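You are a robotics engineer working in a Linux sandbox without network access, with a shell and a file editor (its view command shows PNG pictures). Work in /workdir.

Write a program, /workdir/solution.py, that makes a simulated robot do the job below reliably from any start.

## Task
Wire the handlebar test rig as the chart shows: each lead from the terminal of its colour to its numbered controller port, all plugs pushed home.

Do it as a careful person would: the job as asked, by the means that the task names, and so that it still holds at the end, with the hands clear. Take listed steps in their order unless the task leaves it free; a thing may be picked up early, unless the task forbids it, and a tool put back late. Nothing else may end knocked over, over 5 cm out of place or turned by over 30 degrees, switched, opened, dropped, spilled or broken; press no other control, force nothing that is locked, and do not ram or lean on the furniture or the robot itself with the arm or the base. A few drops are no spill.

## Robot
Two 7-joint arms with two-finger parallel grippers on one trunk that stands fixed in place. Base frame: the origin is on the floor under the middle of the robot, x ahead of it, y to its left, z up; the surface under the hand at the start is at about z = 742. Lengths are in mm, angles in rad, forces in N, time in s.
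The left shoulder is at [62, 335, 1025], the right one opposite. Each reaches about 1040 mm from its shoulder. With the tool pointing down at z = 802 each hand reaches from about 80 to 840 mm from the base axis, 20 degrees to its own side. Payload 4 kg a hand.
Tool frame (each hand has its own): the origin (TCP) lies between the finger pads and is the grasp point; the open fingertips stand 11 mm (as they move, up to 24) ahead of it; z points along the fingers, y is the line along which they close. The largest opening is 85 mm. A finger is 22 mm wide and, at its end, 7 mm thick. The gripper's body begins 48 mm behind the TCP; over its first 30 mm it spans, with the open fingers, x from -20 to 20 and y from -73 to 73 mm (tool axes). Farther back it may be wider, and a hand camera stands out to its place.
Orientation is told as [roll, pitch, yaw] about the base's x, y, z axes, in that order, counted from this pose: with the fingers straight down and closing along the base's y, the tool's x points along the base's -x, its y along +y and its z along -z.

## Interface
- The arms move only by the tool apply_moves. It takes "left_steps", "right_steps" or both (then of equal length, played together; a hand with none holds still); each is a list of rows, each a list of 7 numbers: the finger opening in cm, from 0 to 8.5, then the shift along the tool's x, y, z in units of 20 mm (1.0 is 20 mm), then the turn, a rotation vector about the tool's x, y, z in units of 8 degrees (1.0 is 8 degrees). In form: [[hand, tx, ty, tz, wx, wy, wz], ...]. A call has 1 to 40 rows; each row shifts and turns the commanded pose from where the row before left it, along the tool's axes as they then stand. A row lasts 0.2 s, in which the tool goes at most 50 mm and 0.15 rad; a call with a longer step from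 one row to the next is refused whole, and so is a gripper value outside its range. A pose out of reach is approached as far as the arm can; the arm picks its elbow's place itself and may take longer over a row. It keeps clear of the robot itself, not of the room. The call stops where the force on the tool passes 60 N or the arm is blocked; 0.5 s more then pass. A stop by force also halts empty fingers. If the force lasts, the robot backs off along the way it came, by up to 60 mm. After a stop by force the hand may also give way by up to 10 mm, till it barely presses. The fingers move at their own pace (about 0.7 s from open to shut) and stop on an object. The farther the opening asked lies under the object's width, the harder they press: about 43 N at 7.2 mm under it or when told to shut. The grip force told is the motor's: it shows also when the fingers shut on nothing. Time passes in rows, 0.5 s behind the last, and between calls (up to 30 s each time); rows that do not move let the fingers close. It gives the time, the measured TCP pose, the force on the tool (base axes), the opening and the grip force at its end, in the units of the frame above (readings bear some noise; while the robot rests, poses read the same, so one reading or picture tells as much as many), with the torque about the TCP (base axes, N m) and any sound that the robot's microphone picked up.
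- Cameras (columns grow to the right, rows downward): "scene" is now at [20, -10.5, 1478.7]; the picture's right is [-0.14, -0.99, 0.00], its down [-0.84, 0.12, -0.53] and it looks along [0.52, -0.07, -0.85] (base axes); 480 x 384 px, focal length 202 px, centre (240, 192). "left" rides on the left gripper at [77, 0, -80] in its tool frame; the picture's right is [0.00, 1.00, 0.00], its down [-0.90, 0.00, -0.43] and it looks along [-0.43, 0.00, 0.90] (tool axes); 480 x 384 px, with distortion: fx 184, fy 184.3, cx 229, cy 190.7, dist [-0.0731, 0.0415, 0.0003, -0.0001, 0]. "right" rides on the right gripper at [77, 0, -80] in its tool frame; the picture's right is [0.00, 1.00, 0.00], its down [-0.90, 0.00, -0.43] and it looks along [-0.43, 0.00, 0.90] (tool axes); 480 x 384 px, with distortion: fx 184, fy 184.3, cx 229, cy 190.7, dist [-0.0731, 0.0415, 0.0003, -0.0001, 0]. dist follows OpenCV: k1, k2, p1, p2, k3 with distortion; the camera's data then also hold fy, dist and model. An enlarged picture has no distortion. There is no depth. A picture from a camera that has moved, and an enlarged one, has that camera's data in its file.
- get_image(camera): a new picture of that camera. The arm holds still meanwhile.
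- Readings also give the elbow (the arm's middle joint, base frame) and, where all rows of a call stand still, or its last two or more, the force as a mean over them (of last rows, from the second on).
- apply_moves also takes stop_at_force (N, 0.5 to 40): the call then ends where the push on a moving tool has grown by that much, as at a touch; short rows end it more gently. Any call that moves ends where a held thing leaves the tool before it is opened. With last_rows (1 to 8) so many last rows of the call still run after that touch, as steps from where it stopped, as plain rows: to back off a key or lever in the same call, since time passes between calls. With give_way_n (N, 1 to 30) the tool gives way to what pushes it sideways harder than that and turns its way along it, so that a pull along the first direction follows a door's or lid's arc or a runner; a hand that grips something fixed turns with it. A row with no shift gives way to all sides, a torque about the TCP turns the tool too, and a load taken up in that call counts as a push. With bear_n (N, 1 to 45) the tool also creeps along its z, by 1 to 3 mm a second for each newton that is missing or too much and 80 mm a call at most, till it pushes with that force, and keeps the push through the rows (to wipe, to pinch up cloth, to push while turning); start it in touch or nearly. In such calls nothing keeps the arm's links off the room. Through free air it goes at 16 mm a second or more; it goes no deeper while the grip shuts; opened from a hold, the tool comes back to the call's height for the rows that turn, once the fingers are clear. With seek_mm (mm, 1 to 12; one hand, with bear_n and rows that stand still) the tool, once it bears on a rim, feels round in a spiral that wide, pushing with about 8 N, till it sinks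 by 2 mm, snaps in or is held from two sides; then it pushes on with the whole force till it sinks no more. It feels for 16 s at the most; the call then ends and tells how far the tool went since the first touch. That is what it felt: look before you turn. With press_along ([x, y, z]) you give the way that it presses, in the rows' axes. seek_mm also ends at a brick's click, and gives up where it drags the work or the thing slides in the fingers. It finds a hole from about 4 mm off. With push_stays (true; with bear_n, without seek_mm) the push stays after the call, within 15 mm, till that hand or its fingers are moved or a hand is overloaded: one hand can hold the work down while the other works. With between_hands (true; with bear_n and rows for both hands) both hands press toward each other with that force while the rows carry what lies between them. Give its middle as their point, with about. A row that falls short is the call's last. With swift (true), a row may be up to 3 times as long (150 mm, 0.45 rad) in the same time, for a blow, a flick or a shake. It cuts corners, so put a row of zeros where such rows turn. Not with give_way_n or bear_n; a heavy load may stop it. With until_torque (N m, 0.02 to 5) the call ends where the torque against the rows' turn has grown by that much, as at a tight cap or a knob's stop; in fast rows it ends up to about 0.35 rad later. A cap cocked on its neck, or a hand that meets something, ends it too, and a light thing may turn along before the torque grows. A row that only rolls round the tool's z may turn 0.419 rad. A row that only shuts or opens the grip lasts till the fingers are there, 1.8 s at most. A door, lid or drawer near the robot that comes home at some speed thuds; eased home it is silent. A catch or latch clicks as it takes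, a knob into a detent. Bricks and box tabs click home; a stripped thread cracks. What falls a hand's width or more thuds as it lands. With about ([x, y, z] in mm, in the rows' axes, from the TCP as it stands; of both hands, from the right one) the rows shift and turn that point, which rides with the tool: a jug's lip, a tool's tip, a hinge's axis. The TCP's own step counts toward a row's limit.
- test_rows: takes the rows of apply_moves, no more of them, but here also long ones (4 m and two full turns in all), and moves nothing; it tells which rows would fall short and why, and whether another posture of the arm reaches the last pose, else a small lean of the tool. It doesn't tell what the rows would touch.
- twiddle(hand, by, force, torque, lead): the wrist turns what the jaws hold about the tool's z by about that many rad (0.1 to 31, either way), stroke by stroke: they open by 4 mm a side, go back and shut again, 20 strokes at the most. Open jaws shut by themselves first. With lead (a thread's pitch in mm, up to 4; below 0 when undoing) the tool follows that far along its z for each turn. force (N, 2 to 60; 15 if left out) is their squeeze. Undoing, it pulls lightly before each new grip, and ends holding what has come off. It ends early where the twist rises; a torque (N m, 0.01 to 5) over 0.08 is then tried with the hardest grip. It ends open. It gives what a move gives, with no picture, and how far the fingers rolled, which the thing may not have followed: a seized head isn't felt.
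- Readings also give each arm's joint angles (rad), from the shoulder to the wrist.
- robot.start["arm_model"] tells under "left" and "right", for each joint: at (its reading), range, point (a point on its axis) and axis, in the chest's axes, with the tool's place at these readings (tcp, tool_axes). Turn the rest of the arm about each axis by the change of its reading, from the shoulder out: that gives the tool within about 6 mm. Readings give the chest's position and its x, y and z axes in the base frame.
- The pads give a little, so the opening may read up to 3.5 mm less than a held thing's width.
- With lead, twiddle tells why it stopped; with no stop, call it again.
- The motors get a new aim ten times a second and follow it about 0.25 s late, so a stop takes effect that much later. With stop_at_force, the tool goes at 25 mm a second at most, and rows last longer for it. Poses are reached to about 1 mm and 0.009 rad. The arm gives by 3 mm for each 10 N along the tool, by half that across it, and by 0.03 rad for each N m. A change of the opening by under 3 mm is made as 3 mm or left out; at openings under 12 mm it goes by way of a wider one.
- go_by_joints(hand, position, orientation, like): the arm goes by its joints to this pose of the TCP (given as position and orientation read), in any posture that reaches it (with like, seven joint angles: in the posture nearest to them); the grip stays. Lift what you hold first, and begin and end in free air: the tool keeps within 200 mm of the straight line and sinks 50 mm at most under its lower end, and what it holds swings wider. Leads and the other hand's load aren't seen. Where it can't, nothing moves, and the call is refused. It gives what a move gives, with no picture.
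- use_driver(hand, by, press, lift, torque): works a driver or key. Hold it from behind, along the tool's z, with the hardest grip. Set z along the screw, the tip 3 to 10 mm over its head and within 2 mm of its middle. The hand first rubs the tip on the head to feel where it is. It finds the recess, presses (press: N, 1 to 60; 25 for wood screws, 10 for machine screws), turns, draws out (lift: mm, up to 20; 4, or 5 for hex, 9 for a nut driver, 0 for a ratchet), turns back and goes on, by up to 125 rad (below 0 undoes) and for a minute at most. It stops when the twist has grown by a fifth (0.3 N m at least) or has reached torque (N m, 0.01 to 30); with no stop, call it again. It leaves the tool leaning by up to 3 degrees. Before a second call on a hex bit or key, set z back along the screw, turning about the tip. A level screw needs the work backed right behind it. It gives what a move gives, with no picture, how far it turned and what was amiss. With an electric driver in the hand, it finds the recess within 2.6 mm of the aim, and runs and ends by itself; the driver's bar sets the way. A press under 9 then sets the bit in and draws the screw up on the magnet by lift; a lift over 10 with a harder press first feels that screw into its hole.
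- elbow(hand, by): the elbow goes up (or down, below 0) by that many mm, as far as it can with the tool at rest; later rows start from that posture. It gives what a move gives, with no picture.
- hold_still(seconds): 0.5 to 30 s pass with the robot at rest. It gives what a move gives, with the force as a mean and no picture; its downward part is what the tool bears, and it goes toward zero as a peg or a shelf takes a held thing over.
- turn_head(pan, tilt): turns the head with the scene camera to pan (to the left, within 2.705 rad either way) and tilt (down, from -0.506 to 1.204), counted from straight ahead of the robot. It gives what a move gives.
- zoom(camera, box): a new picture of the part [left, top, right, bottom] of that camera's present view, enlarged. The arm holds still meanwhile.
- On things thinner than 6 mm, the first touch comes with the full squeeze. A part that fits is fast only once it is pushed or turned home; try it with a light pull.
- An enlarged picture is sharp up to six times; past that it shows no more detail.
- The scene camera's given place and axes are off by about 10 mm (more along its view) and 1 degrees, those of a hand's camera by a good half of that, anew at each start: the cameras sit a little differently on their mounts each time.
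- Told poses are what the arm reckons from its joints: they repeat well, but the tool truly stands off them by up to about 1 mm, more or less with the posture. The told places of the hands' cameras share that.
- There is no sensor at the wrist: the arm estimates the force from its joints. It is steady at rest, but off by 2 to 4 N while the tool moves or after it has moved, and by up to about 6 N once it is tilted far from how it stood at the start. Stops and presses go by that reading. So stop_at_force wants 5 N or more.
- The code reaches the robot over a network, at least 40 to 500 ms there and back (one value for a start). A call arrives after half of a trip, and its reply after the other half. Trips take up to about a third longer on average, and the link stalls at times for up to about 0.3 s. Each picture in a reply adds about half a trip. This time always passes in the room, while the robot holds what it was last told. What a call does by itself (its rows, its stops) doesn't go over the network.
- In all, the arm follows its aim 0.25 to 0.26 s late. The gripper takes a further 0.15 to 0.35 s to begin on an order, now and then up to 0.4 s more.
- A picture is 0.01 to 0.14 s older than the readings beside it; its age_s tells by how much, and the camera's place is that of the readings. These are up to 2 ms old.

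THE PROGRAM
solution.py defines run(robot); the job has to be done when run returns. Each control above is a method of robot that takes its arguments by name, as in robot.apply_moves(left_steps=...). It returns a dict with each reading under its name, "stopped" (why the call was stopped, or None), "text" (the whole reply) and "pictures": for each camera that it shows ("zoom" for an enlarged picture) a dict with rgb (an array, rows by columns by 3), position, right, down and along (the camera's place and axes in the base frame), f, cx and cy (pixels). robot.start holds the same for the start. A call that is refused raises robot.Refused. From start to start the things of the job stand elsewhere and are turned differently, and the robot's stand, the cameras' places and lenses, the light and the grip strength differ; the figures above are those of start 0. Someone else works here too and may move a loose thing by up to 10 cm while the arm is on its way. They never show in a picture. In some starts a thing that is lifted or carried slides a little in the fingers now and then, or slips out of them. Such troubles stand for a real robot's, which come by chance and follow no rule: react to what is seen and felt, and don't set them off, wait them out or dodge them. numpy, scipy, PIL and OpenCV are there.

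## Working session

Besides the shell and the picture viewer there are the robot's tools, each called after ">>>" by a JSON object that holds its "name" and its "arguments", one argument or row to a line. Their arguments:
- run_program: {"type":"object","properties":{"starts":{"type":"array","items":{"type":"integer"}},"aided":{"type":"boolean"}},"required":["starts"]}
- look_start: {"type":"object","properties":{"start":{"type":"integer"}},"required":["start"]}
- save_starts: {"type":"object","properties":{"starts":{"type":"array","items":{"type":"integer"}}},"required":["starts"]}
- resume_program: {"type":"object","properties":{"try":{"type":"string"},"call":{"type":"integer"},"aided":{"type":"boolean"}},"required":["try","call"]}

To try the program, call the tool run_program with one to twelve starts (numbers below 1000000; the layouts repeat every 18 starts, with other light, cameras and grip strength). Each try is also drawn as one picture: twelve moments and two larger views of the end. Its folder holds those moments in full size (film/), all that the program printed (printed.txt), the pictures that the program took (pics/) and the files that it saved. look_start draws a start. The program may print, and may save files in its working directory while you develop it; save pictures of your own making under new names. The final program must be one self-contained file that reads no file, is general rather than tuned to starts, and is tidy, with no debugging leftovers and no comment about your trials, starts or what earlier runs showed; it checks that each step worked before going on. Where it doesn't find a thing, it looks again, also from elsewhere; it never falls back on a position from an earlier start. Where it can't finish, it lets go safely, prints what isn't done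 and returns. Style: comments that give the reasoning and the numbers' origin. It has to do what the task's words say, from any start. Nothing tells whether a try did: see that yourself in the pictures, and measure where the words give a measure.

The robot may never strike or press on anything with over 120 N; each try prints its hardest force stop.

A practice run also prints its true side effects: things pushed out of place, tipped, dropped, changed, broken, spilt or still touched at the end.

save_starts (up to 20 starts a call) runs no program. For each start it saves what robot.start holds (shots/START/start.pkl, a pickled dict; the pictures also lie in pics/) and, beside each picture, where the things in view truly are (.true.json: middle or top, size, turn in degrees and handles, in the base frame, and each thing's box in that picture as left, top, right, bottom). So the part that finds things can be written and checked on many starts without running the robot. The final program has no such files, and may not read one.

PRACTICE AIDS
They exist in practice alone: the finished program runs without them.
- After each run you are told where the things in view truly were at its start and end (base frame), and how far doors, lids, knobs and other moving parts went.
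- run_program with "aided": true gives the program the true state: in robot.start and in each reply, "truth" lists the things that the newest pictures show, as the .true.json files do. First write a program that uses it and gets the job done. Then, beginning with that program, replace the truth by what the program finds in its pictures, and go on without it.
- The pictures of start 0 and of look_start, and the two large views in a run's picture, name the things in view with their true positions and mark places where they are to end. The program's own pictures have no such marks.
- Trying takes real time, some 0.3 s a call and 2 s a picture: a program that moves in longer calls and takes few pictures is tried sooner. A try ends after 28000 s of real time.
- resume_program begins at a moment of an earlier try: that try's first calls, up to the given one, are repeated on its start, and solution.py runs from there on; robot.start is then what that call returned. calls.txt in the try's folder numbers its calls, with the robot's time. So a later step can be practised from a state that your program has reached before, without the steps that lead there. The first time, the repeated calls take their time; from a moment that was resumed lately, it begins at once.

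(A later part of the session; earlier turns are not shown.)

```bash
cd /workdir && cat src/50_arm.py
```

```text
# ---------------------------------------------------------------- moving

FINGERS_DOWN = np.diag([-1.0, 1.0, -1.0])       # the tool's axes at orientation [0, 0, 0]
CAMERA_PLACE = np.array([77.0, 0.0, -80.0])     # a hand's camera in the tool's axes; only for aiming zooms
CAMERA_AXES = np.array([[0.0, 1.0, 0.0], [-0.903, 0.0, -0.43], [-0.43, 0.0, 0.903]])
EASY_POSTURE = [-0.7, 0.35, -0.7, 1.6, 0.25, 1.3, 2.5]      # elbow up, each joint well inside its range


def tool_axes(yaw, pitch=0.0):
    return Rotation.from_euler("ZY", [yaw, pitch]).as_matrix() @ FINGERS_DOWN


class Arm:
    """One arm with its gripper and camera. A pose is (position, matrix of the tool's axes)."""

    def __init__(self, robot, name):
        self.robot, self.name = robot, name
        self.shoulder = np.array([62.0, SIDE[name] * 335.0, 1025.0])
        self.reply = robot.start
        self.aim = self.pose        # rows count from the commanded pose, not from the measured one
        self.jaws = 85.0
        self.mount = np.zeros(6)
        self.rig = None             # as this arm sees it, so that its own 1 mm of error cancels
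        self.parked = False

    def read(self, what):
        return np.array(self.reply[f"{self.name}_{what}"], float)

    @property
    def pose(self):
        return self.read("position"), Rotation.from_euler("xyz", self.read("orientation")).as_matrix() @ FINGERS_DOWN

    def rows(self, path, step, turn):
        """The path as rows of at most `step` and `turn`, in their units of 1 cm, 20 mm and 8 degrees."""
        rows = []
        position, axes = self.aim
        for goal, goal_axes in path:
            twist = Rotation.from_matrix(axes.T @ goal_axes).as_rotvec()
            count = int(max(np.linalg.norm(goal - position) / step, np.linalg.norm(twist) / turn)) + 1
            for _ in range(count):
                shift = axes.T @ (goal - position) / count
                rows.append([float(v) for v in (self.jaws / 10, *shift / 20, *np.degrees(twist) / count / 8)])
                axes = axes @ Rotation.from_rotvec(twist / count).as_matrix()
            position = goal
        return rows

    def can_follow(self, path):
        rows = self.rows(path, 150.0, 0.5)
        return len(rows) <= 40 and "fall short" not in self.robot.test_rows(**{f"{self.name}_steps": rows})["text"]

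    def move(self, *path, step=40.0, jaws=None, **options):
        """Goes through the poses in straight lines, and tells whether it got to the last one."""
        if jaws is not None:
            self.jaws = jaws
        self.parked = False
        rows = self.rows(path, step, 0.12)
        for first in range(0, len(rows), 40):
            self.reply = self.robot.apply_moves(**{f"{self.name}_steps": rows[first:first + 40]}, **options)
            if self.reply["stopped"] or "out of reach" in self.reply["text"]:
                self.aim = self.pose
                return False
        self.aim = path[-1]
        return True

    def shift(self, by, **options):
        return self.move((self.aim[0] + by, self.aim[1]), **options)

    def set_jaws(self, opening):
        self.move(self.aim, jaws=opening)

    def relax(self):
        """Aims at where the tool is, so that it pushes no more."""
        self.move(self.pose)

    def rise(self):
        """Goes up till no cord can hang on the fingers: a wired one reaches 230 mm over the bench.
        One that has caught on them is slackened and then tried harder, from a little farther back.
        At the worst that draws a plug, which is put in again."""
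        for force in (10.0, 10.0, 20.0, 40.0):
            position, axes = self.aim
            if position[2] > BENCH_GUESS + 250:
                return
            self.move((np.r_[position[:2], BENCH_GUESS + 260], axes), stop_at_force=force)
            if not self.reply["stopped"]:
                return
            log("  rise stopped", self.pose[0], self.read("wrist_force"))  #D
            self.move((position, axes), (position + [-25.0, 0.0, 5.0], axes), stop_at_force=10.0)
        raise Trouble("a cord holds the hand")

    def park(self):
        """Goes out of the head camera's view of bench and chart, and unwinds the arm if need be."""
        if self.parked:
            return
        self.rise()
        position, yaw = np.array([430.0, SIDE[self.name] * 430.0, 1030.0]), SIDE[self.name] * 0.45
        arrived = self.move((position, tool_axes(yaw)), step=48.0)
        if not arrived or np.abs(self.read("joint angles") - EASY_POSTURE).max() > 0.8:
            try:
                self.reply = self.robot.go_by_joints(hand=self.name, position=position.tolist(),
                                                     orientation=[0.0, 0.0, yaw], like=EASY_POSTURE)
                self.aim = self.pose if self.reply["stopped"] else (position, tool_axes(yaw))
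            except self.robot.Refused:
                log("go_by_joints refused")  #D
                self.move((position, tool_axes(yaw)))
        self.parked = True

    def look(self):
        return View(self.robot.get_image(camera=self.name)["pictures"][self.name], self.mount)

    def look_at(self, points):
        """An enlarged picture of the points."""
        position, axes = self.pose
        right, down, along = CAMERA_AXES @ axes.T
        whole = View(dict(self.robot.start["pictures"][self.name], position=position + axes @ CAMERA_PLACE,
                          right=right, down=down, along=along), self.mount)
        return View(self.robot.zoom(camera=self.name, box=whole.zoom_box(points))["pictures"]["zoom"], self.mount)


# ---------------------------------------------------------------- finding one's bearings

class Survey:
    """Finds the rig, reads the chart and calibrates all three cameras on the sockets. As told,
    the cameras are off by 5 to 10 mm, while a 4 mm pin has to meet its hole within about one."""

    def __init__(self, robot, arms):
        self.robot, self.arms = robot, arms
        self.scene_mount = np.zeros(6)
        rig = self.find_rig()
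        self.chart = self.find_chart(rig)
        for arm in arms:
            self.calibrate(arm, rig)
            arm.park()
            rig = arm.rig
        self.rig = Rig(np.mean([arm.rig.origin for arm in arms], axis=0), np.mean([arm.rig.yaw for arm in arms]))
        self.calibrate_scene()

    def scene_zoom(self, points):
        return View(self.robot.zoom(camera="scene", box=self.scene.zoom_box(points))["pictures"]["zoom"], self.scene_mount)

    def bench_views(self):
        """The bench in front of the rig, in two halves so that a cord is some three pixels wide."""
        return [self.scene_zoom([self.rig.point(inward, left, -SOCKET_HEIGHT) for inward in (-370, 50) for left in span])
                for span in ((-30, 480), (-440, 70))]

    def find_rig(self):
        for arm in self.arms:
            arm.park()
        for pan in (None, 0.0, 0.5, -0.5):
            if pan is not None:
                self.robot.turn_head(pan=pan, tilt=0.9)
            self.scene = View(self.robot.get_image(camera="scene")["pictures"]["scene"])
            rig = rough_rig(self.scene)
            if rig is not None:
                return rig
        raise Trouble("the rig is not to be seen")

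    def chart_views(self, rig):
        """Views of the chart for as long as they are asked for: from the head, then from the hands."""
        for width, top in ((280, 400), (380, 500), (200, 350)):
            yield self.scene_zoom([rig.point(inward, left, up) for inward, up in ((100, 0), (200, top))
                                   for left in (-width, width)])
        for arm in self.arms:
            arm.move((rig.point(-130, SIDE[arm.name] * 120, 300), tool_axes(rig.yaw, np.radians(-60))))
            view = arm.look()
            arm.park()
            yield view

    def find_chart(self, rig):
        """The first reading that two views agree on, or else the only one that there is."""
        readings = []
        for view in self.chart_views(rig):
            reading = read_chart(view, rig)
            log("chart", reading)  #D
            if reading in readings:
                return reading
            if reading is not None:
                readings.append(reading)
        if len(readings) != 1:
            raise Trouble("the chart can't be read")
        return readings[0]

    def calibrate(self, arm, rough):
        """Looks at the sockets with the hand turned about all three axes; only so can an error of
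        the camera's mount be told from one of the rig's place."""
        # (aside from port 3, yaw, pitch and roll in degrees, distance). The wide views take in
        # terminals as well, which settles which port is which, and they are clear of the handlebar
        # even if the rig is 100 mm nearer than it seems. The close ones need one of them first.
        wide = [(70, 0, -35, 0, 130), (110, 0, -30, 0, 150), (20, 0, -45, 0, 150)]
        close = [(40, 40, -25, 0, 90), (90, 5, -20, 25, 90), (90, 5, -20, -25, 90), (110, 0, -8, 0, 90), (140, -10, -45, 0, 90)]
        side, sightings, rig, miss = SIDE[arm.name], [], rough, np.inf
        for stations, enough, doubt in ((wide, 1, 90), (close * 2, 6, 16)):
            for aside, yaw, pitch, roll, distance in stations:
                turn = Rotation.from_euler("xyz", [roll, pitch, np.degrees(rig.yaw) + side * yaw], degrees=True)
                axes = turn.as_matrix() @ FINGERS_DOWN
                arm.move((rig.point(0, side * aside) - distance * axes[:, 2], axes), jaws=85.0)
                view = arm.look()
                if seen := find_sockets(view, rig, doubt):
                    sightings.append((view.picture, seen))
                    arm.mount, rig, miss = adjust(sightings, rough, rig_doubt=50.0, mount_doubt=6.0)
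                    log("cal", arm.name, len(seen), arm.mount[:3], rig.origin, np.degrees(rig.yaw), miss)  #D
                if len(sightings) == enough:
                    break
            if not sightings:
                break
        if len(sightings) < 3 or miss > 1.5:
            raise Trouble(f"the {arm.name} hand's camera does not find the sockets")
        arm.rig = rig

    def calibrate_scene(self):
        """Fits the head camera to the rig as the hands found it, from closer views if need be."""
        sightings = []
        for width in (None, 120, 240):
            views = self.bench_views() if width is None else [
                self.scene_zoom([self.rig.point(0, left - width), self.rig.point(0, left + width)]) for left in (170, -100)]
            sightings += [(view.picture, seen) for view in views if (seen := find_sockets(view, self.rig, 70))]
            if sum(len(seen) for _, seen in sightings) >= len(SOCKETS):
                break
        if sightings:       # without any, its told place has to do: the hands look again anyway
            self.scene_mount, _, _ = adjust(sightings, self.rig, rig_doubt=0.05, mount_doubt=12.0)
            self.scene = View(self.scene.picture, self.scene_mount)
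        log("scene", [len(s) for _, s in sightings], self.scene_mount)  #D
```

```bash
cd /workdir && cat src/60_hand.py
```

```text
# ---------------------------------------------------------------- handling a plug

FINGERTIP = 24.0        # how far the nearly shut fingertips stand ahead of the TCP
FINGER_HALF_WIDTH, FINGER_THICKNESS = 11.0, 7.0
GRIP_AT = -5.0          # along the plug: the fingers then end 8 mm short of the rig when it is home
JAWS = 22.0             # leaves 5 mm on each side of a plug, and still fits between two ports
# Heights of the fingertips above the bench: just over a lying plug; with a held plug well over
# those that are in; and for looking down, with the hand over the handlebar's height.
SKIM, CARRY, HOVER = 14.0, 70.0, 115.0
HANGING = CORD_LENGTH + 80      # height of the TCP from which a whole lead hangs free
LEANS = np.radians([0, 20, 35])


def lying_hold(height, dip=0.0):
    """The hold on a plug that lies flat, gripped with the fingertips so high above the bench."""
    return Hold(np.array([GRIP_AT, 0.0, FINGERTIP + height - PLUG_RADIUS]), dip)


class Hand(Arm):
    """An arm that takes, carries, plugs in and lays down. It grips from above, with its camera
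    over the cord. With flip = pi it grips the other way round, which only serves for laying down."""

    def __init__(self, robot, name):
        super().__init__(robot, name)
        self.floor = 0.5            # where the fingertips last met the bare bench, against where it is seen
        self.lying = lying_hold(1.0)

    @property
    def height(self):
        return self.pose[0][2] - FINGERTIP - self.rig.bench

    @property
    def holding(self):
        return self.jaws == 0 and self.read("opening") > 1.2        # a cord reads 2 to 3

    @property
    def snapped(self):
        return "snap" in str(self.reply.get("heard"))

    def over(self, plug, height, flip=0.0):
        """The pose for gripping the plug, with the fingertips so high above the bench."""
        return np.r_[plug.point(GRIP_AT)[:2], self.rig.bench + FINGERTIP + height], tool_axes(plug.yaw + flip)

    def beneath(self, colour):
        """Where the held plug would lie if it were set straight down."""
        position, axes = self.aim
        yaw = bearing(-axes[:, 0])
        return Plug(colour, position - GRIP_AT * heading(yaw), yaw)

    def raised(self, height):
        """The present pose, but with the fingertips so high above the bench."""
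        return np.r_[self.aim[0][:2], self.rig.bench + FINGERTIP + height], self.aim[1]

    def before(self, socket, hold, lean, depth, up=0.0):
        """The pose that puts the pin's tip so deep into the socket, in line with it. Leaning
        turns the hand about the plug's axis toward its own shoulder, which lengthens its reach."""
        axes = Rotation.from_euler("ZXY", [self.rig.yaw, -SIDE[self.name] * lean, -hold.dip]).as_matrix() @ FINGERS_DOWN
        return self.rig.point(depth, SOCKETS[socket], up) - axes @ hold.point(PIN_TIP), axes

    def aloft(self, point, up):
        """A pose high over a point. The hand points away from the shoulder and leans so that the wrist,
        310 mm behind the TCP, is 380 mm from it. Nearer, the upper arm would pass through the upright,
        and the arm would come down again wound up to the end of its first joint."""
        lean = np.arcsin(np.clip((apart(point, self.shoulder) - 380) / 310, 0, 0.84))
        return np.r_[point[:2], self.rig.bench + up], tool_axes(bearing(point - self.shoulder), -lean)

    def way_out(self, plug, spot, onward):
        """Up, till the whole lead has slid from under whatever lies on it. The plug first goes nose
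        up and toward the rig, where a wired cord that rides on its tail is drawn straight down off
        it. Then over to the spot, and on and down from there, which lays the lead out on top of all."""
        near_rig = self.rig.point(-55, self.rig.local(plug.centre)[1])
        return [self.aloft(near_rig, 180), self.aloft(near_rig - 70 * heading(self.rig.yaw), HANGING),
                self.aloft(spot, HANGING), self.aloft(spot + 200 * onward, HANGING - 220)]

    def way_to(self, socket, hold, lean):
        """Over the cords of the plugs that are in, then down with the pin 22 mm short of the
        socket: room for a plug that has slid forward in the fingers."""
        return [self.before(socket, hold, lean, depth, up) for depth, up in ((-65, 34), (-22, 34), (-22, 0))]

    def reach_for(self, socket, lean):
        """The poses that plugging in may call for. A plug that sits nose up takes the wrist
        farther out, and the arm has to aim well past home to push."""
        hold = lying_hold(1.0, dip=-0.1)
        return self.way_to(socket, hold, lean) + [self.before(socket, hold, lean, 35), self.before(socket, hold, lean, HOME, 30)]

    def can_grip(self, plug, flip=0.0, then=()):
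        """Whether the fingers clear the rig's base board (it juts out 15 mm), the camera clears
        the handlebar (45 mm in), and the arm reaches the plug and the poses that are to follow."""
        position, axes = self.over(plug, 1, flip)
        tips = position + np.array([[x, y, 0] for x in (-FINGER_HALF_WIDTH, FINGER_HALF_WIDTH)
                                    for y in (-JAWS / 2 - FINGER_THICKNESS, JAWS / 2 + FINGER_THICKNESS)]) @ axes.T
        if self.rig.local(tips)[:, 0].max() > -18 or self.rig.local(position + 105 * axes[:, 0])[0] > 25:
            return False
        return self.can_follow([self.over(plug, height, flip) for height in (HOVER, 1, CARRY)] + list(then))

    def gently(self, *path):
        """Moves with a stop at 8 N: twice the force reading's error, and no harm to a caught cord.
        Tilting the hand adds to that error, some 7 N a radian. After a stop it goes back the way it
        came, which slackens and unwinds that cord."""
        passed = [self.aim]
        for pose in path:
            tilt = np.linalg.norm(pose[1][:, 2] - self.aim[1][:, 2])
            arrived = self.move(pose, step=20.0, stop_at_force=float(8 + 7 * tilt))
            if self.reply["stopped"] or (pose is path[-1] and not arrived):
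                log("  stopped", self.reply["stopped"], self.rig.local(self.pose[0]), self.read("wrist_force"))  #D
                self.move(*reversed(passed), step=20.0, stop_at_force=15.0)
                raise Snagged("the hand was stopped on its way")
            passed.append(self.aim)
            if pose[0][2] > self.rig.bench + 160 and self.holding: self.robot.get_image(camera="scene")  #D

    def touch_down(self):
        """Lowers the fingers from close above till they touch, and tells at what height that is."""
        self.move(self.raised(-4), step=4.0, stop_at_force=5.0)
        if abs(self.height) < 2.0 and not self.holding:     # a cord under them would make it 4
            self.floor = self.height
        return self.height

    def look_down(self, point, yaw, level, aside=0.0):
        """A close plan of the surroundings of a point. With the hand 50 mm beyond it, the camera
        is nearly straight above it; but the fingers don't go over the rig."""
        lookout = np.r_[point[:2], self.rig.bench + FINGERTIP + HOVER] + 50 * heading(yaw) + aside * leftward(yaw)
        lookout -= max(0.0, self.rig.local(lookout)[0] + 10) * heading(self.rig.yaw)
        self.move((lookout, tool_axes(yaw)), jaws=JAWS, step=48.0)
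        middle = np.r_[point[:2], level]
        view = self.look_at(plane_grid(middle, heading(yaw), (-55, 55), leftward(yaw), (-55, 55), 110))
        return Plan([view], middle, yaw, (-110, 90), (-100, 100), 0.5)

    def looks_down(self, point, yaw, level):
        """Plans from above and, if asked for, from aside: a cord in the air then hides another part."""
        return (self.look_down(point, yaw, level, aside * SIDE[self.name]) for aside in (0.0, 45.0))

    def find_again(self, plug, flip):
        for plan in self.looks_down(plug.centre, plug.yaw + flip, self.rig.bench + PLUG_RADIUS):
            near = [found for found in plan.plugs(plug.colour)
                    if apart(found.centre, plug.centre) < 30 and abs(wrap(found.yaw - plug.yaw)) < 0.8]
            if near:        # a lead's two plugs may lie side by side, so nearness counts as well
                return max(near, key=lambda found: found.score - apart(found.centre, plug.centre) / 50), plan
        raise Missing(plug.centre)

    def come_down(self, plug, flip, plan, room):
        """Brings the open fingers over the plug. Where a cord is in their way, they come down
        shut at the nearest free place, slide over the plug and open there: that brushes it aside.
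        They go up to 12 mm too far at first, since a cord springs back."""
        length = (GRIP_AT - FINGER_HALF_WIDTH, GRIP_AT + FINGER_HALF_WIDTH)
        skim = self.floor + SKIM
        if plan.values(room, plug.patch(length, JAWS / 2 + FINGER_THICKNESS)).min() > 2:
            self.move(self.over(plug, CARRY, flip))
            self.gently(self.over(plug, skim + 4, flip))
            return
        shifts = plane_grid(np.zeros(3), heading(plug.yaw), (-45, 45), leftward(plug.yaw), (-45, 45), 3.0)
        for shift in sorted(shifts.reshape(-1, 3), key=np.linalg.norm):
            tips = plug.moved(shift).patch(length, FINGER_THICKNESS)
            if plan.values(room, tips).min() > 3.5 and self.rig.local(tips)[..., 0].max() < -25:
                log("  brush", shift[:2], self.floor)  #D
                self.move(self.over(plug.moved(shift), CARRY, flip), jaws=0.0)
                self.set_jaws(0.0)
                beyond = -12 * shift / max(np.linalg.norm(shift), 12)
                self.gently(*(self.over(plug.moved(by), skim, flip) for by in (shift, beyond, 0)))
                self.set_jaws(JAWS)
                self.look_in_hand()  #D
                return
        raise Trouble("there is no room for the fingers")

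    def grip(self, plug, height, flip):
        self.move(self.over(plug, height, flip), jaws=JAWS)
        self.set_jaws(0.0)
        self.lying = lying_hold(height)
        log("  grip", height, self.read("opening"))  #D

    def take(self, plug, flip=0.0):
        """Grips the plug and lifts it."""
        plug, plan = self.find_again(plug, flip)
        log("take", self.name, self.rig.local(plug.centre)[:2], np.degrees(plug.yaw), plug.score)  #D
        along, across = ((plan.grid - plug.centre) @ axis for axis in (heading(plug.yaw), leftward(plug.yaw)))
        itself = (np.abs(across) < 10) & (along > -45) & (along < PIN_TIP + 4)
        room = plan.room(np.maximum(plan.others[plug.colour], plan.maps[plug.colour] * ~itself), SOCKET_HEIGHT)
        self.come_down(plug, flip, plan, room)

        # The pads have to reach down to the plug's widest part. Standing on one cord, they still do.
        lowest = self.touch_down() + 1
        if lowest > PLUG_RADIUS + 1.5:
            log("  high", lowest)  #D
            raise Trouble("the fingers came down on something")
        self.grip(plug, lowest, flip)
        if self.read("opening") > 13.2 and lowest < 3:
            # The body is 12 to 13 mm wide, so a cord is caught beside it; from 4.5 mm up the pads miss that.
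            self.grip(plug, 4.5, flip)
        if not 11.0 < self.read("opening") < 14.0:
            raise Trouble("the fingers did not close on the plug")
        if not flip:
            self.see_hold(plug.colour)
        if plan.values(room, plug.patch((0, PIN_TIP), PLUG_RADIUS)).min() < 4:
            # A cord lies across its nose and would ride up on it, so the plug backs out first.
            log("  back out")  #D
            self.gently((self.aim[0] - 25 * heading(plug.yaw) + UP, self.aim[1]))
        self.gently(self.raised(CARRY))

    def look_in_hand(self):
        position, axes = self.pose
        return self.look_at(position + np.array([[x, y, 19.0] for x in (-55, 32) for y in (-20, 20)]) @ axes.T)

    def see_hold(self, colour):
        if not self.holding:
            raise Trouble("the plug has slipped from the fingers")
        hold = measure_hold(self.look_in_hand(), self.pose, self.lying, colour)
        if hold is None:
            raise Trouble("the plug is not cleanly in the fingers")
        return hold

    def depth(self, hold):
        """How far the pin's tip is past the rig's front."""
        position, axes = self.pose
        return self.rig.local(position + axes @ hold.point(PIN_TIP))[0]

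    def push(self, socket, hold, lean):
        """Pushes straight in till the plug is home or will not go on, and tells whether it snapped.
        The arm gives like a spring, so each 5 mm of aim adds some 7 N. The snap comes up to
        2 mm before home, which is why one more step follows it."""
        snapped = arrived = False
        for aim in np.arange(max(5, self.depth(hold) + 3), 46, 5):
            moved = self.move(self.before(socket, hold, lean, aim), step=3.0)
            force = -self.read("wrist_force") @ heading(self.rig.yaw)
            log("  push", aim, self.depth(hold), force, self.reply.get("heard"))  #D
            snapped |= self.snapped
            on_the_rim = force > 12 and self.depth(hold) < 0.8
            if arrived or on_the_rim or not moved or not self.holding:
                break
            arrived = snapped or self.depth(hold) > HOME
        return snapped

    def seek(self, hold):
        """Feels round for the hole, then pushes with the 45 N that a plug takes at the most."""
        self.relax()
        self.reply = self.robot.apply_moves(**{f"{self.name}_steps": [[0.0] * 7] * 2},
                                            bear_n=45, seek_mm=6, press_along=hold.forward.tolist())
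        self.aim = self.pose
        log("  seek", self.depth(hold), self.reply.get("heard"), self.reply["stopped"])  #D
        return self.snapped

    def seat(self, colour, socket, lean):
        """Pushes the held plug home and lets go of it."""
        def looks_home():       # measured anew, since it may have slid in the fingers
            return self.depth(self.see_hold(colour)) > HOME - 1
        for _ in range(3):
            hold = self.see_hold(colour)
            # Lining up a badly tilted plug would bring the hand to the bench or the handlebar,
            # and fingers that stand out past the body would meet the rig before it is home.
            corners = np.array([[-FINGER_HALF_WIDTH, 0, z] for z in (-5, FINGERTIP)])
            if not -0.2 < hold.dip < 0.5 or ((corners - hold.centre) @ hold.forward).max() > BODY_FRONT - 1:
                raise Trouble("the plug sits badly in the fingers")
            if self.depth(hold) < -6:
                self.gently(self.before(socket, hold, lean, -12))
            if self.push(socket, hold, lean) or looks_home() or self.seek(hold) or looks_home():
                self.relax()
                self.set_jaws(JAWS - 1)
                self.shift(-50 * self.aim[1][:, 2] - 5 * heading(self.rig.yaw), stop_at_force=10.0)
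                return
            self.move(self.before(socket, hold, lean, -22), step=4.0)
        raise Trouble("the plug does not go in")

    def reseat(self, colour, socket, gap):
        """Grips a plug that stands out of its socket, where it is, and pushes it home."""
        lean = next((lean for lean in LEANS if self.can_follow(self.reach_for(socket, lean))), LEANS[-1])
        self.lying = lying_hold(1.0)
        position, axes = self.before(socket, self.lying, lean, HOME - gap)
        self.move((position - 45 * axes[:, 2], axes), jaws=JAWS - 2)
        self.gently((position, axes))
        self.set_jaws(0.0)
        self.seat(colour, socket, lean)

    def drag(self, cord, pull, flip):
        """Pinches a cord on the bench, draws it along low down, and lets go."""
        self.move(self.over(cord, HOVER, flip), self.over(cord, CARRY, flip), jaws=JAWS - 4)
        self.gently(self.over(cord, 12, flip))
        if self.touch_down() > 6:
            raise Trouble("the fingers came down on something")
        self.move(self.raised(self.height + 0.6))
        self.set_jaws(0.0)
        log("  cord", self.height, self.read("opening"))  #D
        if not self.holding:
            raise Trouble("the fingers did not close on the cord")
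        self.gently(self.over(cord, 5, flip), self.over(cord.moved(pull), 5, flip))
        self.let_go()

    def lower(self, spot, flip=0.0):
        """Brings what the hand holds close above a spot, with the fingers straight down."""
        self.gently(self.raised(max(self.height, CARRY)), self.over(spot, CARRY, flip), self.over(spot, 20, flip))

    def let_go(self):
        """Opens, wide enough for a plug that swings round to come free."""
        self.shift(UP)
        self.set_jaws(36.0 if self.holding else JAWS)
```

```bash
cd /workdir && cat src/70_job.py
```

```text
# ---------------------------------------------------------------- the job

ARM_REACH = (350.0, 715.0)      # from the shoulder, seen from above, with the fingers pointing down
FIELD = ((-290.0, -70.0), (-320.0, 385.0))      # the clear part of the bench, in the rig's coordinates
MAX_GAP = 2.0           # a plug that is home is seen within this of its socket
MAX_STEPS = 60          # ten would do; the rest is for setbacks


class Job:
    def __init__(self, robot):
        self.robot = robot
        self.hands = [Hand(robot, name) for name in SIDE]
        self.survey = self.rig = self.plan = None
        self.wired = {}             # socket: how far its plug stands short of home
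        self.loose = {}             # colour of an unfinished lead: its plugs on the bench, from right to left
        self.colour = None          # the lead in work
        self.setbacks = Counter()   # by colour, since its last success
        self.reseats = Counter()    # by socket
        self.stuck = set()          # colours whose plug is to be drawn elsewhere before the next attempt
        self.phantoms = []          # places where a seeming plug proved to be none
        self.pinched = []           # places where a cord was pinched, so as not to repeat what didn't help

    def sockets(self, colour):
        """The two sockets of a lead, from right to left."""
        return sorted((colour, self.survey.chart[colour]), key=SOCKETS.get)

    def vacant(self, colour):
        return [socket for socket in self.sockets(colour) if socket not in self.wired]

    def anchors(self, colour):
        """Where the cord leaves plugs that are already in."""
        return [self.rig.point(BOOT_END - BODY_FRONT, SOCKETS[socket]) for socket in self.sockets(colour)
                if socket in self.wired]

    def left_of(self, plug):
        return self.rig.local(plug.centre)[1]

    def in_field(self, points):
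        local = self.rig.local(points)
        return np.all([(local[..., k] >= low) & (local[..., k] <= high) for k, (low, high) in enumerate(FIELD)], axis=0)

    def in_bay(self, points):
        """Whether points lie where a finished lead may fence them off: within the reach of its cord,
        and between its sockets or, for its bulge, up to 15 mm beside them."""
        inward, left, _ = np.moveaxis(self.rig.local(points), -1, 0)
        inside = np.zeros(inward.shape, bool)
        for colour in set(COLOURS) - set(self.loose):
            low, high = (SOCKETS[socket] for socket in self.sockets(colour))
            way = sum(np.hypot(inward - BOOT_END + BODY_FRONT, left - end) for end in (low, high))
            inside |= (way < CORD_LENGTH) & (left > low - 15) & (left < high + 15)
        return inside

    def nearest_first(self, point):
        return sorted(self.hands, key=lambda hand: apart(point, hand.shoulder))

    # ------------------------------------------------------------ looking

    def overview(self):
        """Looks at the bench with the hands out of the way. Gives the (colour, socket) that don't
        look as they should: a cord may have pulled a plug out, or one may have slipped half in."""
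        for hand in self.hands:
            hand.park()
        views = self.survey.bench_views()
        lying = self.rig.point(0, 0, PLUG_RADIUS - SOCKET_HEIGHT)
        self.plan = Plan(views, lying, self.rig.yaw, (-400, 0), (-480, 500), 1.0)
        fronts = Plan(views, self.rig.origin, self.rig.yaw, (-90, 10), (-300, 390), 1.0)
        doubtful = []
        for colour in COLOURS:
            for socket in self.sockets(colour):
                gap = fronts.gap(colour, self.rig, socket)
                if socket in self.wired and gap is not None and gap <= MAX_GAP:
                    self.wired[socket] = gap
                elif socket in self.wired or gap is not None:
                    doubtful.append((colour, socket))
        return doubtful

    def inspect(self, colour, socket):
        """Looks at a socket from close above, and pushes its plug home unless that is known and
        seen to be so. Tells whether anything was touched."""
        self.colour = colour
        point = self.rig.point(-20, SOCKETS[socket])
        hand = self.nearest_first(point)[0]
        gaps = (plan.gap(colour, hand.rig, socket) for plan in hand.looks_down(point, self.rig.yaw, hand.rig.origin[2]))
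        gap = next((gap for gap in gaps if gap is not None), None)
        log("INSPECT", socket, gap)  #D
        known = self.wired.pop(socket, None) is not None
        if gap is not None and (gap > MAX_GAP or not known) and self.reseats[socket] < 3:
            self.reseats[socket] += 1
            hand.reseat(colour, socket, gap)
            self.wired[socket] = 0.0
            return True
        if gap is not None and known:
            self.wired[socket] = gap
        hand.park()
        return False

    def loose_plugs(self, colour):
        """The likeliest plugs on the bench, as many as the lead still has to have there."""
        found = []
        for plug in self.plan.plugs(colour):
            if len(self.cord_of(plug)) < 12:
                plug.score *= 0.6       # no 60 mm of cord behind it: more likely some other thing
            disproved = any(apart(plug.centre, point) < 15 for point in self.phantoms)
            if self.rig.local(plug.centre)[0] < -15 and plug.score > (0.7 if disproved else 0.3):
                found.append(plug)
        return sorted(sorted(found, key=lambda plug: -plug.score)[:len(self.vacant(colour))], key=self.left_of)

    def lost_end(self, colour):
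        """The cord's course, from the end at which no plug is seen. It is traced both ways from
        the longest piece that shows."""
        seen = cv2.blur(self.plan.maps[colour], (3, 3)) * self.in_field(self.plan.grid)
        if seen.max() < 0.3:
            raise Trouble("the lead is not to be seen")
        parts, _ = ndimage.label(seen > 0.5 * seen.max())
        points = self.plan.grid[parts == np.bincount(parts[parts > 0]).argmax()]
        seed = points[len(points) // 2]
        yaws = np.radians(np.arange(0, 180, 6))
        yaw = yaws[self.plan.mean(self.plan.maps[colour], seed, yaws, np.arange(-12, 13, 3), [0]).argmax()]
        trail = np.r_[self.plan.trace(colour, seed, yaw)[:0:-1], self.plan.trace(colour, seed, yaw + np.pi)]
        known = self.anchors(colour) + [plug.point(BOOT_END) for plug in self.loose[colour]]
        return max((trail, trail[::-1]), key=lambda way: min((apart(way[0], point) for point in known), default=0))

    def search(self, colour, point):
        """Looks from close above round a point; gives a further loose plug of the lead, or none."""
        hand = self.nearest_first(point)[0]
        plan = hand.look_down(point, self.rig.yaw, self.rig.bench + PLUG_RADIUS)
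        hand.park()
        # A plug that is in shows within 45 mm of its anchor, being higher than the plan's level.
        return [plug for plug in plan.plugs(colour)
                if all(apart(plug.centre, other.centre) > 11 for other in self.loose[colour])
                and all(apart(plug.centre, anchor) > 45 for anchor in self.anchors(colour))][:1]

    # ------------------------------------------------------------ choosing

    def next_colour(self):
        """A lead that is carried along sweeps the loose ones that it passes, so those nearest to
        their sockets go first. But a lead that is begun is finished, unless it has had four setbacks."""
        places = {colour: np.mean([self.left_of(plug) for plug in plugs]) for colour, plugs in self.loose.items() if plugs}

        def sweep(colour):
            if colour not in places:
                return 0.0
            start, goal = places[colour], np.mean([SOCKETS[socket] for socket in self.sockets(colour)])
            passed = [place for place in places.values() if (place - start) * (goal - place) > 0]
            return sum(abs(goal - place) for place in passed) + 0.2 * abs(goal - start)
        return min(self.loose, key=lambda colour: (self.setbacks[colour] // 4, len(self.vacant(colour)), sweep(colour)))

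    def spots(self, colour, near, hand):
        """Places to lay a plug, facing the rig, within the reach of the hand and of the cord.
        Room for the fingers (up to 26 mm all round) counts ten times as much as nearness."""
        room = self.plan.room(np.maximum(self.plan.others[colour], self.plan.maps[colour]), 18)
        centres = self.plan.grid[::10, ::10].reshape(-1, 3)
        reach = apart(centres, hand.shoulder)
        good = self.in_field(centres) & (reach > ARM_REACH[0]) & (reach < ARM_REACH[1])
        for anchor in self.anchors(colour):
            good &= apart(centres, anchor) < CORD_LENGTH - 70
        centres = centres[good]
        free = np.min([self.plan.values(room, centres + along * heading(self.rig.yaw)) for along in (-20, 0, 20)], axis=0)
        cost = apart(centres, near) - 10 * np.minimum(free, 26)
        return [Plug(colour, centre, self.rig.yaw) for centre in centres[np.argsort(cost)]]

    def under_wiring(self, plug):
        """Whether a plug that is in (it stands out 38 mm) is over the place where the fingers would go."""
        inward, left, _ = self.rig.local(plug.point(GRIP_AT))
        return inward > -58 and any(abs(left - SOCKETS[socket]) < 36 for socket in self.wired)

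    def pinch_cost(self, colour, trail, k, room):
        """How bad the k-th point of a cord is for pinching it. It should be near the plug, and leave
        the fingers 18 mm of room, also from the rest of that cord. In a bay they can't move freely;
        nearer to the rig than 62 mm they meet the plugs that are in; and within 130 mm of its own
        socket a cord still hangs in the air."""
        rest = np.delete(trail, slice(max(k - 8, 0), k + 9), axis=0)
        free = min(self.plan.values(room, trail[k:k + 1])[0], np.min(apart(rest, trail[k]) - 2, initial=18))
        cost = 0.3 * k - 2 * free + 10 * self.in_bay(trail[k]) + 30 * (self.rig.local(trail[k])[0] > -62)
        cost += sum(0.3 * max(130 - apart(trail[k], anchor), 0) for anchor in self.anchors(colour))
        return cost + sum(10 * (apart(trail[k], point) < 15) for point in self.pinched)

    def pull_costs(self, colour, trail, k, pulls, room):
        """How bad each pull at the k-th point of a cord is. The plug is taken to follow like the
        end of a chain with links of 15 mm. All weights are in mm of room round that plug."""
        chain = np.r_[trail[k::-3], [trail[0] + 4 * (trail[0] - trail[1])]]     # the last point is the plug's body
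        links, start = apart(chain[1:], chain[:-1]), chain[-1]
        chain = np.repeat(chain[:, None], len(pulls), axis=1)
        crossed = np.zeros(len(pulls))
        for _ in range(24):
            chain[0] += pulls / 24
            crossed = np.maximum(crossed, 16 - self.plan.values(room, chain[0]))
            for j, link in enumerate(links):
                toward = chain[j + 1] - chain[j]
                chain[j + 1] = chain[j] + toward * link / np.maximum(np.linalg.norm(toward, axis=1, keepdims=True), link)
        fingers, body, nose = chain[0], chain[-1], (chain[-1] - chain[-2]) / links[-1]

        # The plug should have moved, and lie free, out of the bays and facing the rig.
        cost = -0.3 * np.minimum(apart(body, start), 60) - np.minimum(self.plan.values(room, body), 28)
        cost += 8 * self.in_bay(body) - 6 * nose @ heading(self.rig.yaw) + 50 * ~self.in_field(body)
        # The fingers should cross no other cord, and neither push their own together, which kinks
        # and twists it, nor draw it taut.
        squeeze = (apart(trail, trail[k]) - apart(trail, fingers[:, None])).max(1)
        cost += 0.03 * np.linalg.norm(pulls, axis=1) + crossed + 0.15 * np.maximum(squeeze, 0)
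        for anchor in self.anchors(colour):
            cost += 100 * (apart(fingers, anchor) > CORD_LENGTH - 5 * k - 30)
        return cost + 100 * ~self.in_field(fingers)

    def tows(self, colour, trail):
        """Ways to draw the plug at the head of the trail into the open, the best first:
        (the piece of cord to pinch, the pull)."""
        room = self.plan.room(self.plan.others[colour], SOCKET_HEIGHT)
        pulls = np.array([length * heading(yaw) for length in (50, 80, 120) for yaw in np.radians(np.arange(0, 360, 15))])
        ways = []
        for k in range(3, len(trail) - 2, 3):
            if -325 < self.rig.local(trail[k])[0] < -45:        # on the bench, and off the rig's base board
                yaw = bearing(trail[k - 2] - trail[k + 2])
                cord = Plug(colour, trail[k] - GRIP_AT * heading(yaw), yaw)
                costs = self.pinch_cost(colour, trail, k, room) + self.pull_costs(colour, trail, k, pulls, room)
                ways += [(costs[j], cord, pulls[j]) for j in np.argsort(costs)[:2]]
        return [way[1:] for way in sorted(ways, key=lambda way: way[0])]

    def buried(self, colour):
        """Whether a lead that is still quite loose may lie under a wired cord."""
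        points = [point for plug in self.loose[colour] for point in (plug.centre, *self.cord_of(plug))]
        return bool(points) and not self.anchors(colour) and self.in_bay(np.array(points)).any()

    def pairings(self, colour, plugs):
        """Which plug to take to which socket next, the best first."""
        # The left plug is for the left socket, so that the cord doesn't cross itself; and the
        # one that leads the way goes first, so that it isn't dragged over the other.
        sockets = self.vacant(colour)
        if np.mean([SOCKETS[socket] for socket in sockets]) > np.mean([self.left_of(plug) for plug in plugs]):
            plugs, sockets = plugs[::-1], sockets[::-1]
        if not self.buried(colour):
            return [(plugs[0], sockets[0])]

        # A buried lead is laid out anew, so either plug will do. The better one has room for the
        # fingers and is outside the bay: lifted from inside, the lead may throw that cord over itself.
        room = self.plan.room(self.plan.others[colour], SOCKET_HEIGHT)

        def freedom(plug):
            free = self.plan.values(room, plug.patch((BOOT_END, PIN_TIP), 1)).min()
            return min(free, 16) - 10 * self.in_bay(plug.centre) - 50 * self.under_wiring(plug)
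        return list(itertools.product(sorted(plugs, key=freedom, reverse=True), sockets))

    def way_out(self, hand, plug, socket, onward):
        """The poses that free a buried lead; else none. Carried straight off, it would wind the
        wired cord round the fingers."""
        if not self.buried(plug.colour):
            return []
        # Its other plug is set down 320 mm to the side of the socket, which leaves the cord slack.
        other, = set(self.sockets(plug.colour)) - {socket}
        aside = np.sign(SOCKETS[other] - SOCKETS[socket])
        spot = self.spots(plug.colour, self.rig.point(-220, SOCKETS[socket] + 320 * aside), hand)[0].centre
        log("  spot", self.rig.local(spot))  #D
        way = hand.way_out(plug, spot, -aside * leftward(self.rig.yaw))
        return way if hand.can_grip(plug, then=way + onward) else []

    # ------------------------------------------------------------ acting

    def connect(self, plug, socket):
        """Takes the plug to its socket, if one hand can do both; as upright as may be."""
        for lean in LEANS:
            for hand in self.nearest_first((plug.centre + self.rig.socket(socket)) / 2):
                if hand.can_grip(plug, then=hand.reach_for(socket, lean)):
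                    log("=== connect", plug.colour, socket, hand.name, np.degrees(lean))  #D
                    way_out = self.way_out(hand, plug, socket, hand.reach_for(socket, lean))
                    log("  out", [hand.rig.local(p[0]) for p in way_out[1:2]])  #D
                    hand.take(plug)
                    hand.gently(*way_out, *hand.way_to(socket, hand.lying, lean))
                    hand.seat(plug.colour, socket, lean)
                    self.wired[socket] = 0.0
                    self.setbacks[plug.colour] = 0
                    return True
        return False

    def relay(self, plug, near):
        """Lays the plug down at a good place near a point, if a hand can."""
        for flip in (0.0, np.pi):
            for hand in self.nearest_first(plug.centre):
                if not hand.can_grip(plug, flip):
                    continue
                for spot in self.spots(plug.colour, near, hand)[:60:6]:
                    if hand.can_grip(plug, flip, [hand.over(spot, CARRY, flip), hand.over(spot, 1, flip)]):
                        log("=== relay", plug.colour, hand.name, flip, self.rig.local(spot.centre))  #D
                        hand.take(plug, flip)
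                        hand.lower(spot, flip)
                        hand.touch_down()
                        hand.let_go()
                        return True
        return False

    def tow(self, colour, trail):
        """Draws the plug at the head of the trail into the open by its cord."""
        for cord, pull in self.tows(colour, trail)[:10]:
            for hand, flip in itertools.product(self.nearest_first(cord.centre), (0.0, np.pi)):
                if hand.can_grip(cord, flip, [hand.over(cord.moved(pull), 1, flip)]):
                    log("=== tow", colour, hand.name, flip, self.rig.local(cord.centre), pull)  #D
                    self.pinched.append(cord.centre)
                    hand.drag(cord, pull, flip)
                    return
        raise Trouble("no hand gets at the cord")

    def cord_of(self, plug):
        return self.plan.trace(plug.colour, plug.point(BOOT_END), plug.yaw + np.pi)

    def advance(self, colour):
        """One step toward wiring this lead. Setbacks change the means: where a plug stays lost the
        other one goes first, and one that has snagged or failed twice is drawn elsewhere."""
        self.colour = colour
        plugs, sockets = self.loose[colour], self.vacant(colour)
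        if len(plugs) < len(sockets) and not (plugs and self.setbacks[colour] % 2):
            trail = self.lost_end(colour)
            plugs = sorted(plugs + self.search(colour, trail[0]), key=self.left_of)
            log("=== search", colour, self.rig.local(trail[0]), len(trail), len(plugs))  #D
            if len(plugs) < len(sockets):
                self.tow(colour, trail)
                return

        pairings = self.pairings(colour, plugs)
        plug, socket = pairings[0]
        if colour not in self.stuck and not self.under_wiring(plug):
            try:
                if any(self.connect(*pairing) for pairing in pairings if not self.under_wiring(pairing[0])):
                    return
                if self.relay(plug, self.rig.point(-140, SOCKETS[socket])):
                    return
            except Missing as missing:
                self.phantoms.append(missing.place)
                raise
            except Trouble as trouble:
                if isinstance(trouble, Snagged) or self.setbacks[colour] % 2:
                    self.stuck.add(colour)
                raise
        self.stuck.discard(colour)
        self.tow(colour, self.cord_of(plug))

    def free_hands(self, snagged=False):
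        """Lays down what a hand holds: at a free place, or where it is if its cord won't follow."""
        for hand in self.hands:
            if hand.parked or self.plan is None:
                continue
            if hand.holding and hand.height > 10:
                hand.relax()
                inward = hand.rig.local(hand.pose[0])[0]
                hand.shift(min(0.0, -70 - inward) * heading(hand.rig.yaw), step=4.0)    # out from between the sockets
                here = hand.beneath(self.colour)
                spots = [] if snagged else self.spots(self.colour, here.centre - 50 * heading(hand.rig.yaw), hand)
                for centre in [spot.centre for spot in spots[:1]] + [here.centre]:
                    with suppress(Trouble):
                        hand.lower(Plug(self.colour, centre, here.yaw))
                        break
                hand.touch_down()
            hand.let_go()

    def step(self):
        """One look and one deed. Tells whether there was anything left to do."""
        for colour, socket in self.overview():
            if self.inspect(colour, socket):
                return True
        self.loose = {colour: self.loose_plugs(colour) for colour in COLOURS if self.vacant(colour)}
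        log("loose", {c: [(*np.round(self.rig.local(p.centre)[:2]).astype(int).tolist(), int(np.degrees(p.yaw)), round(p.score, 2)) for p in ps] for c, ps in self.loose.items()})  #D
        if self.loose:
            self.advance(self.next_colour())
        return bool(self.loose)

    def work(self):
        self.survey = Survey(self.robot, self.hands)
        self.rig = self.survey.rig
        for _ in range(MAX_STEPS):
            try:
                if not self.step():
                    return
            except (Trouble, self.robot.Refused) as trouble:
                print(f"Setback with the {self.colour} lead: {trouble}.")
                log("TROUBLE", self.colour, trouble)  #D
                self.setbacks[self.colour] += 1
                self.free_hands(isinstance(trouble, Snagged))
        raise Trouble("too many setbacks")

    def report(self):
        if self.survey is None:
            print("Not done: no lead is wired.")
            return
        for colour in COLOURS:
            port = self.survey.chart[colour]
            undone = [name for socket, name in ((colour, "its terminal"), (port, f"port {port}"))
                      if self.wired.get(socket, np.inf) > MAX_GAP]
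            if undone:
                print(f"Not done: the {colour} lead is not home in {' and '.join(undone)}.")
            else:
                print(f"The {colour} lead runs from its terminal to port {port}; both plugs are home.")


def run(robot):
    job = Job(robot)
    try:
        job.work()
    except (Trouble, robot.Refused) as trouble:
        print(f"Giving up: {trouble}.")
        with suppress(Trouble, robot.Refused):
            job.free_hands()
            for hand in job.hands:
                hand.park()
    job.report()
```

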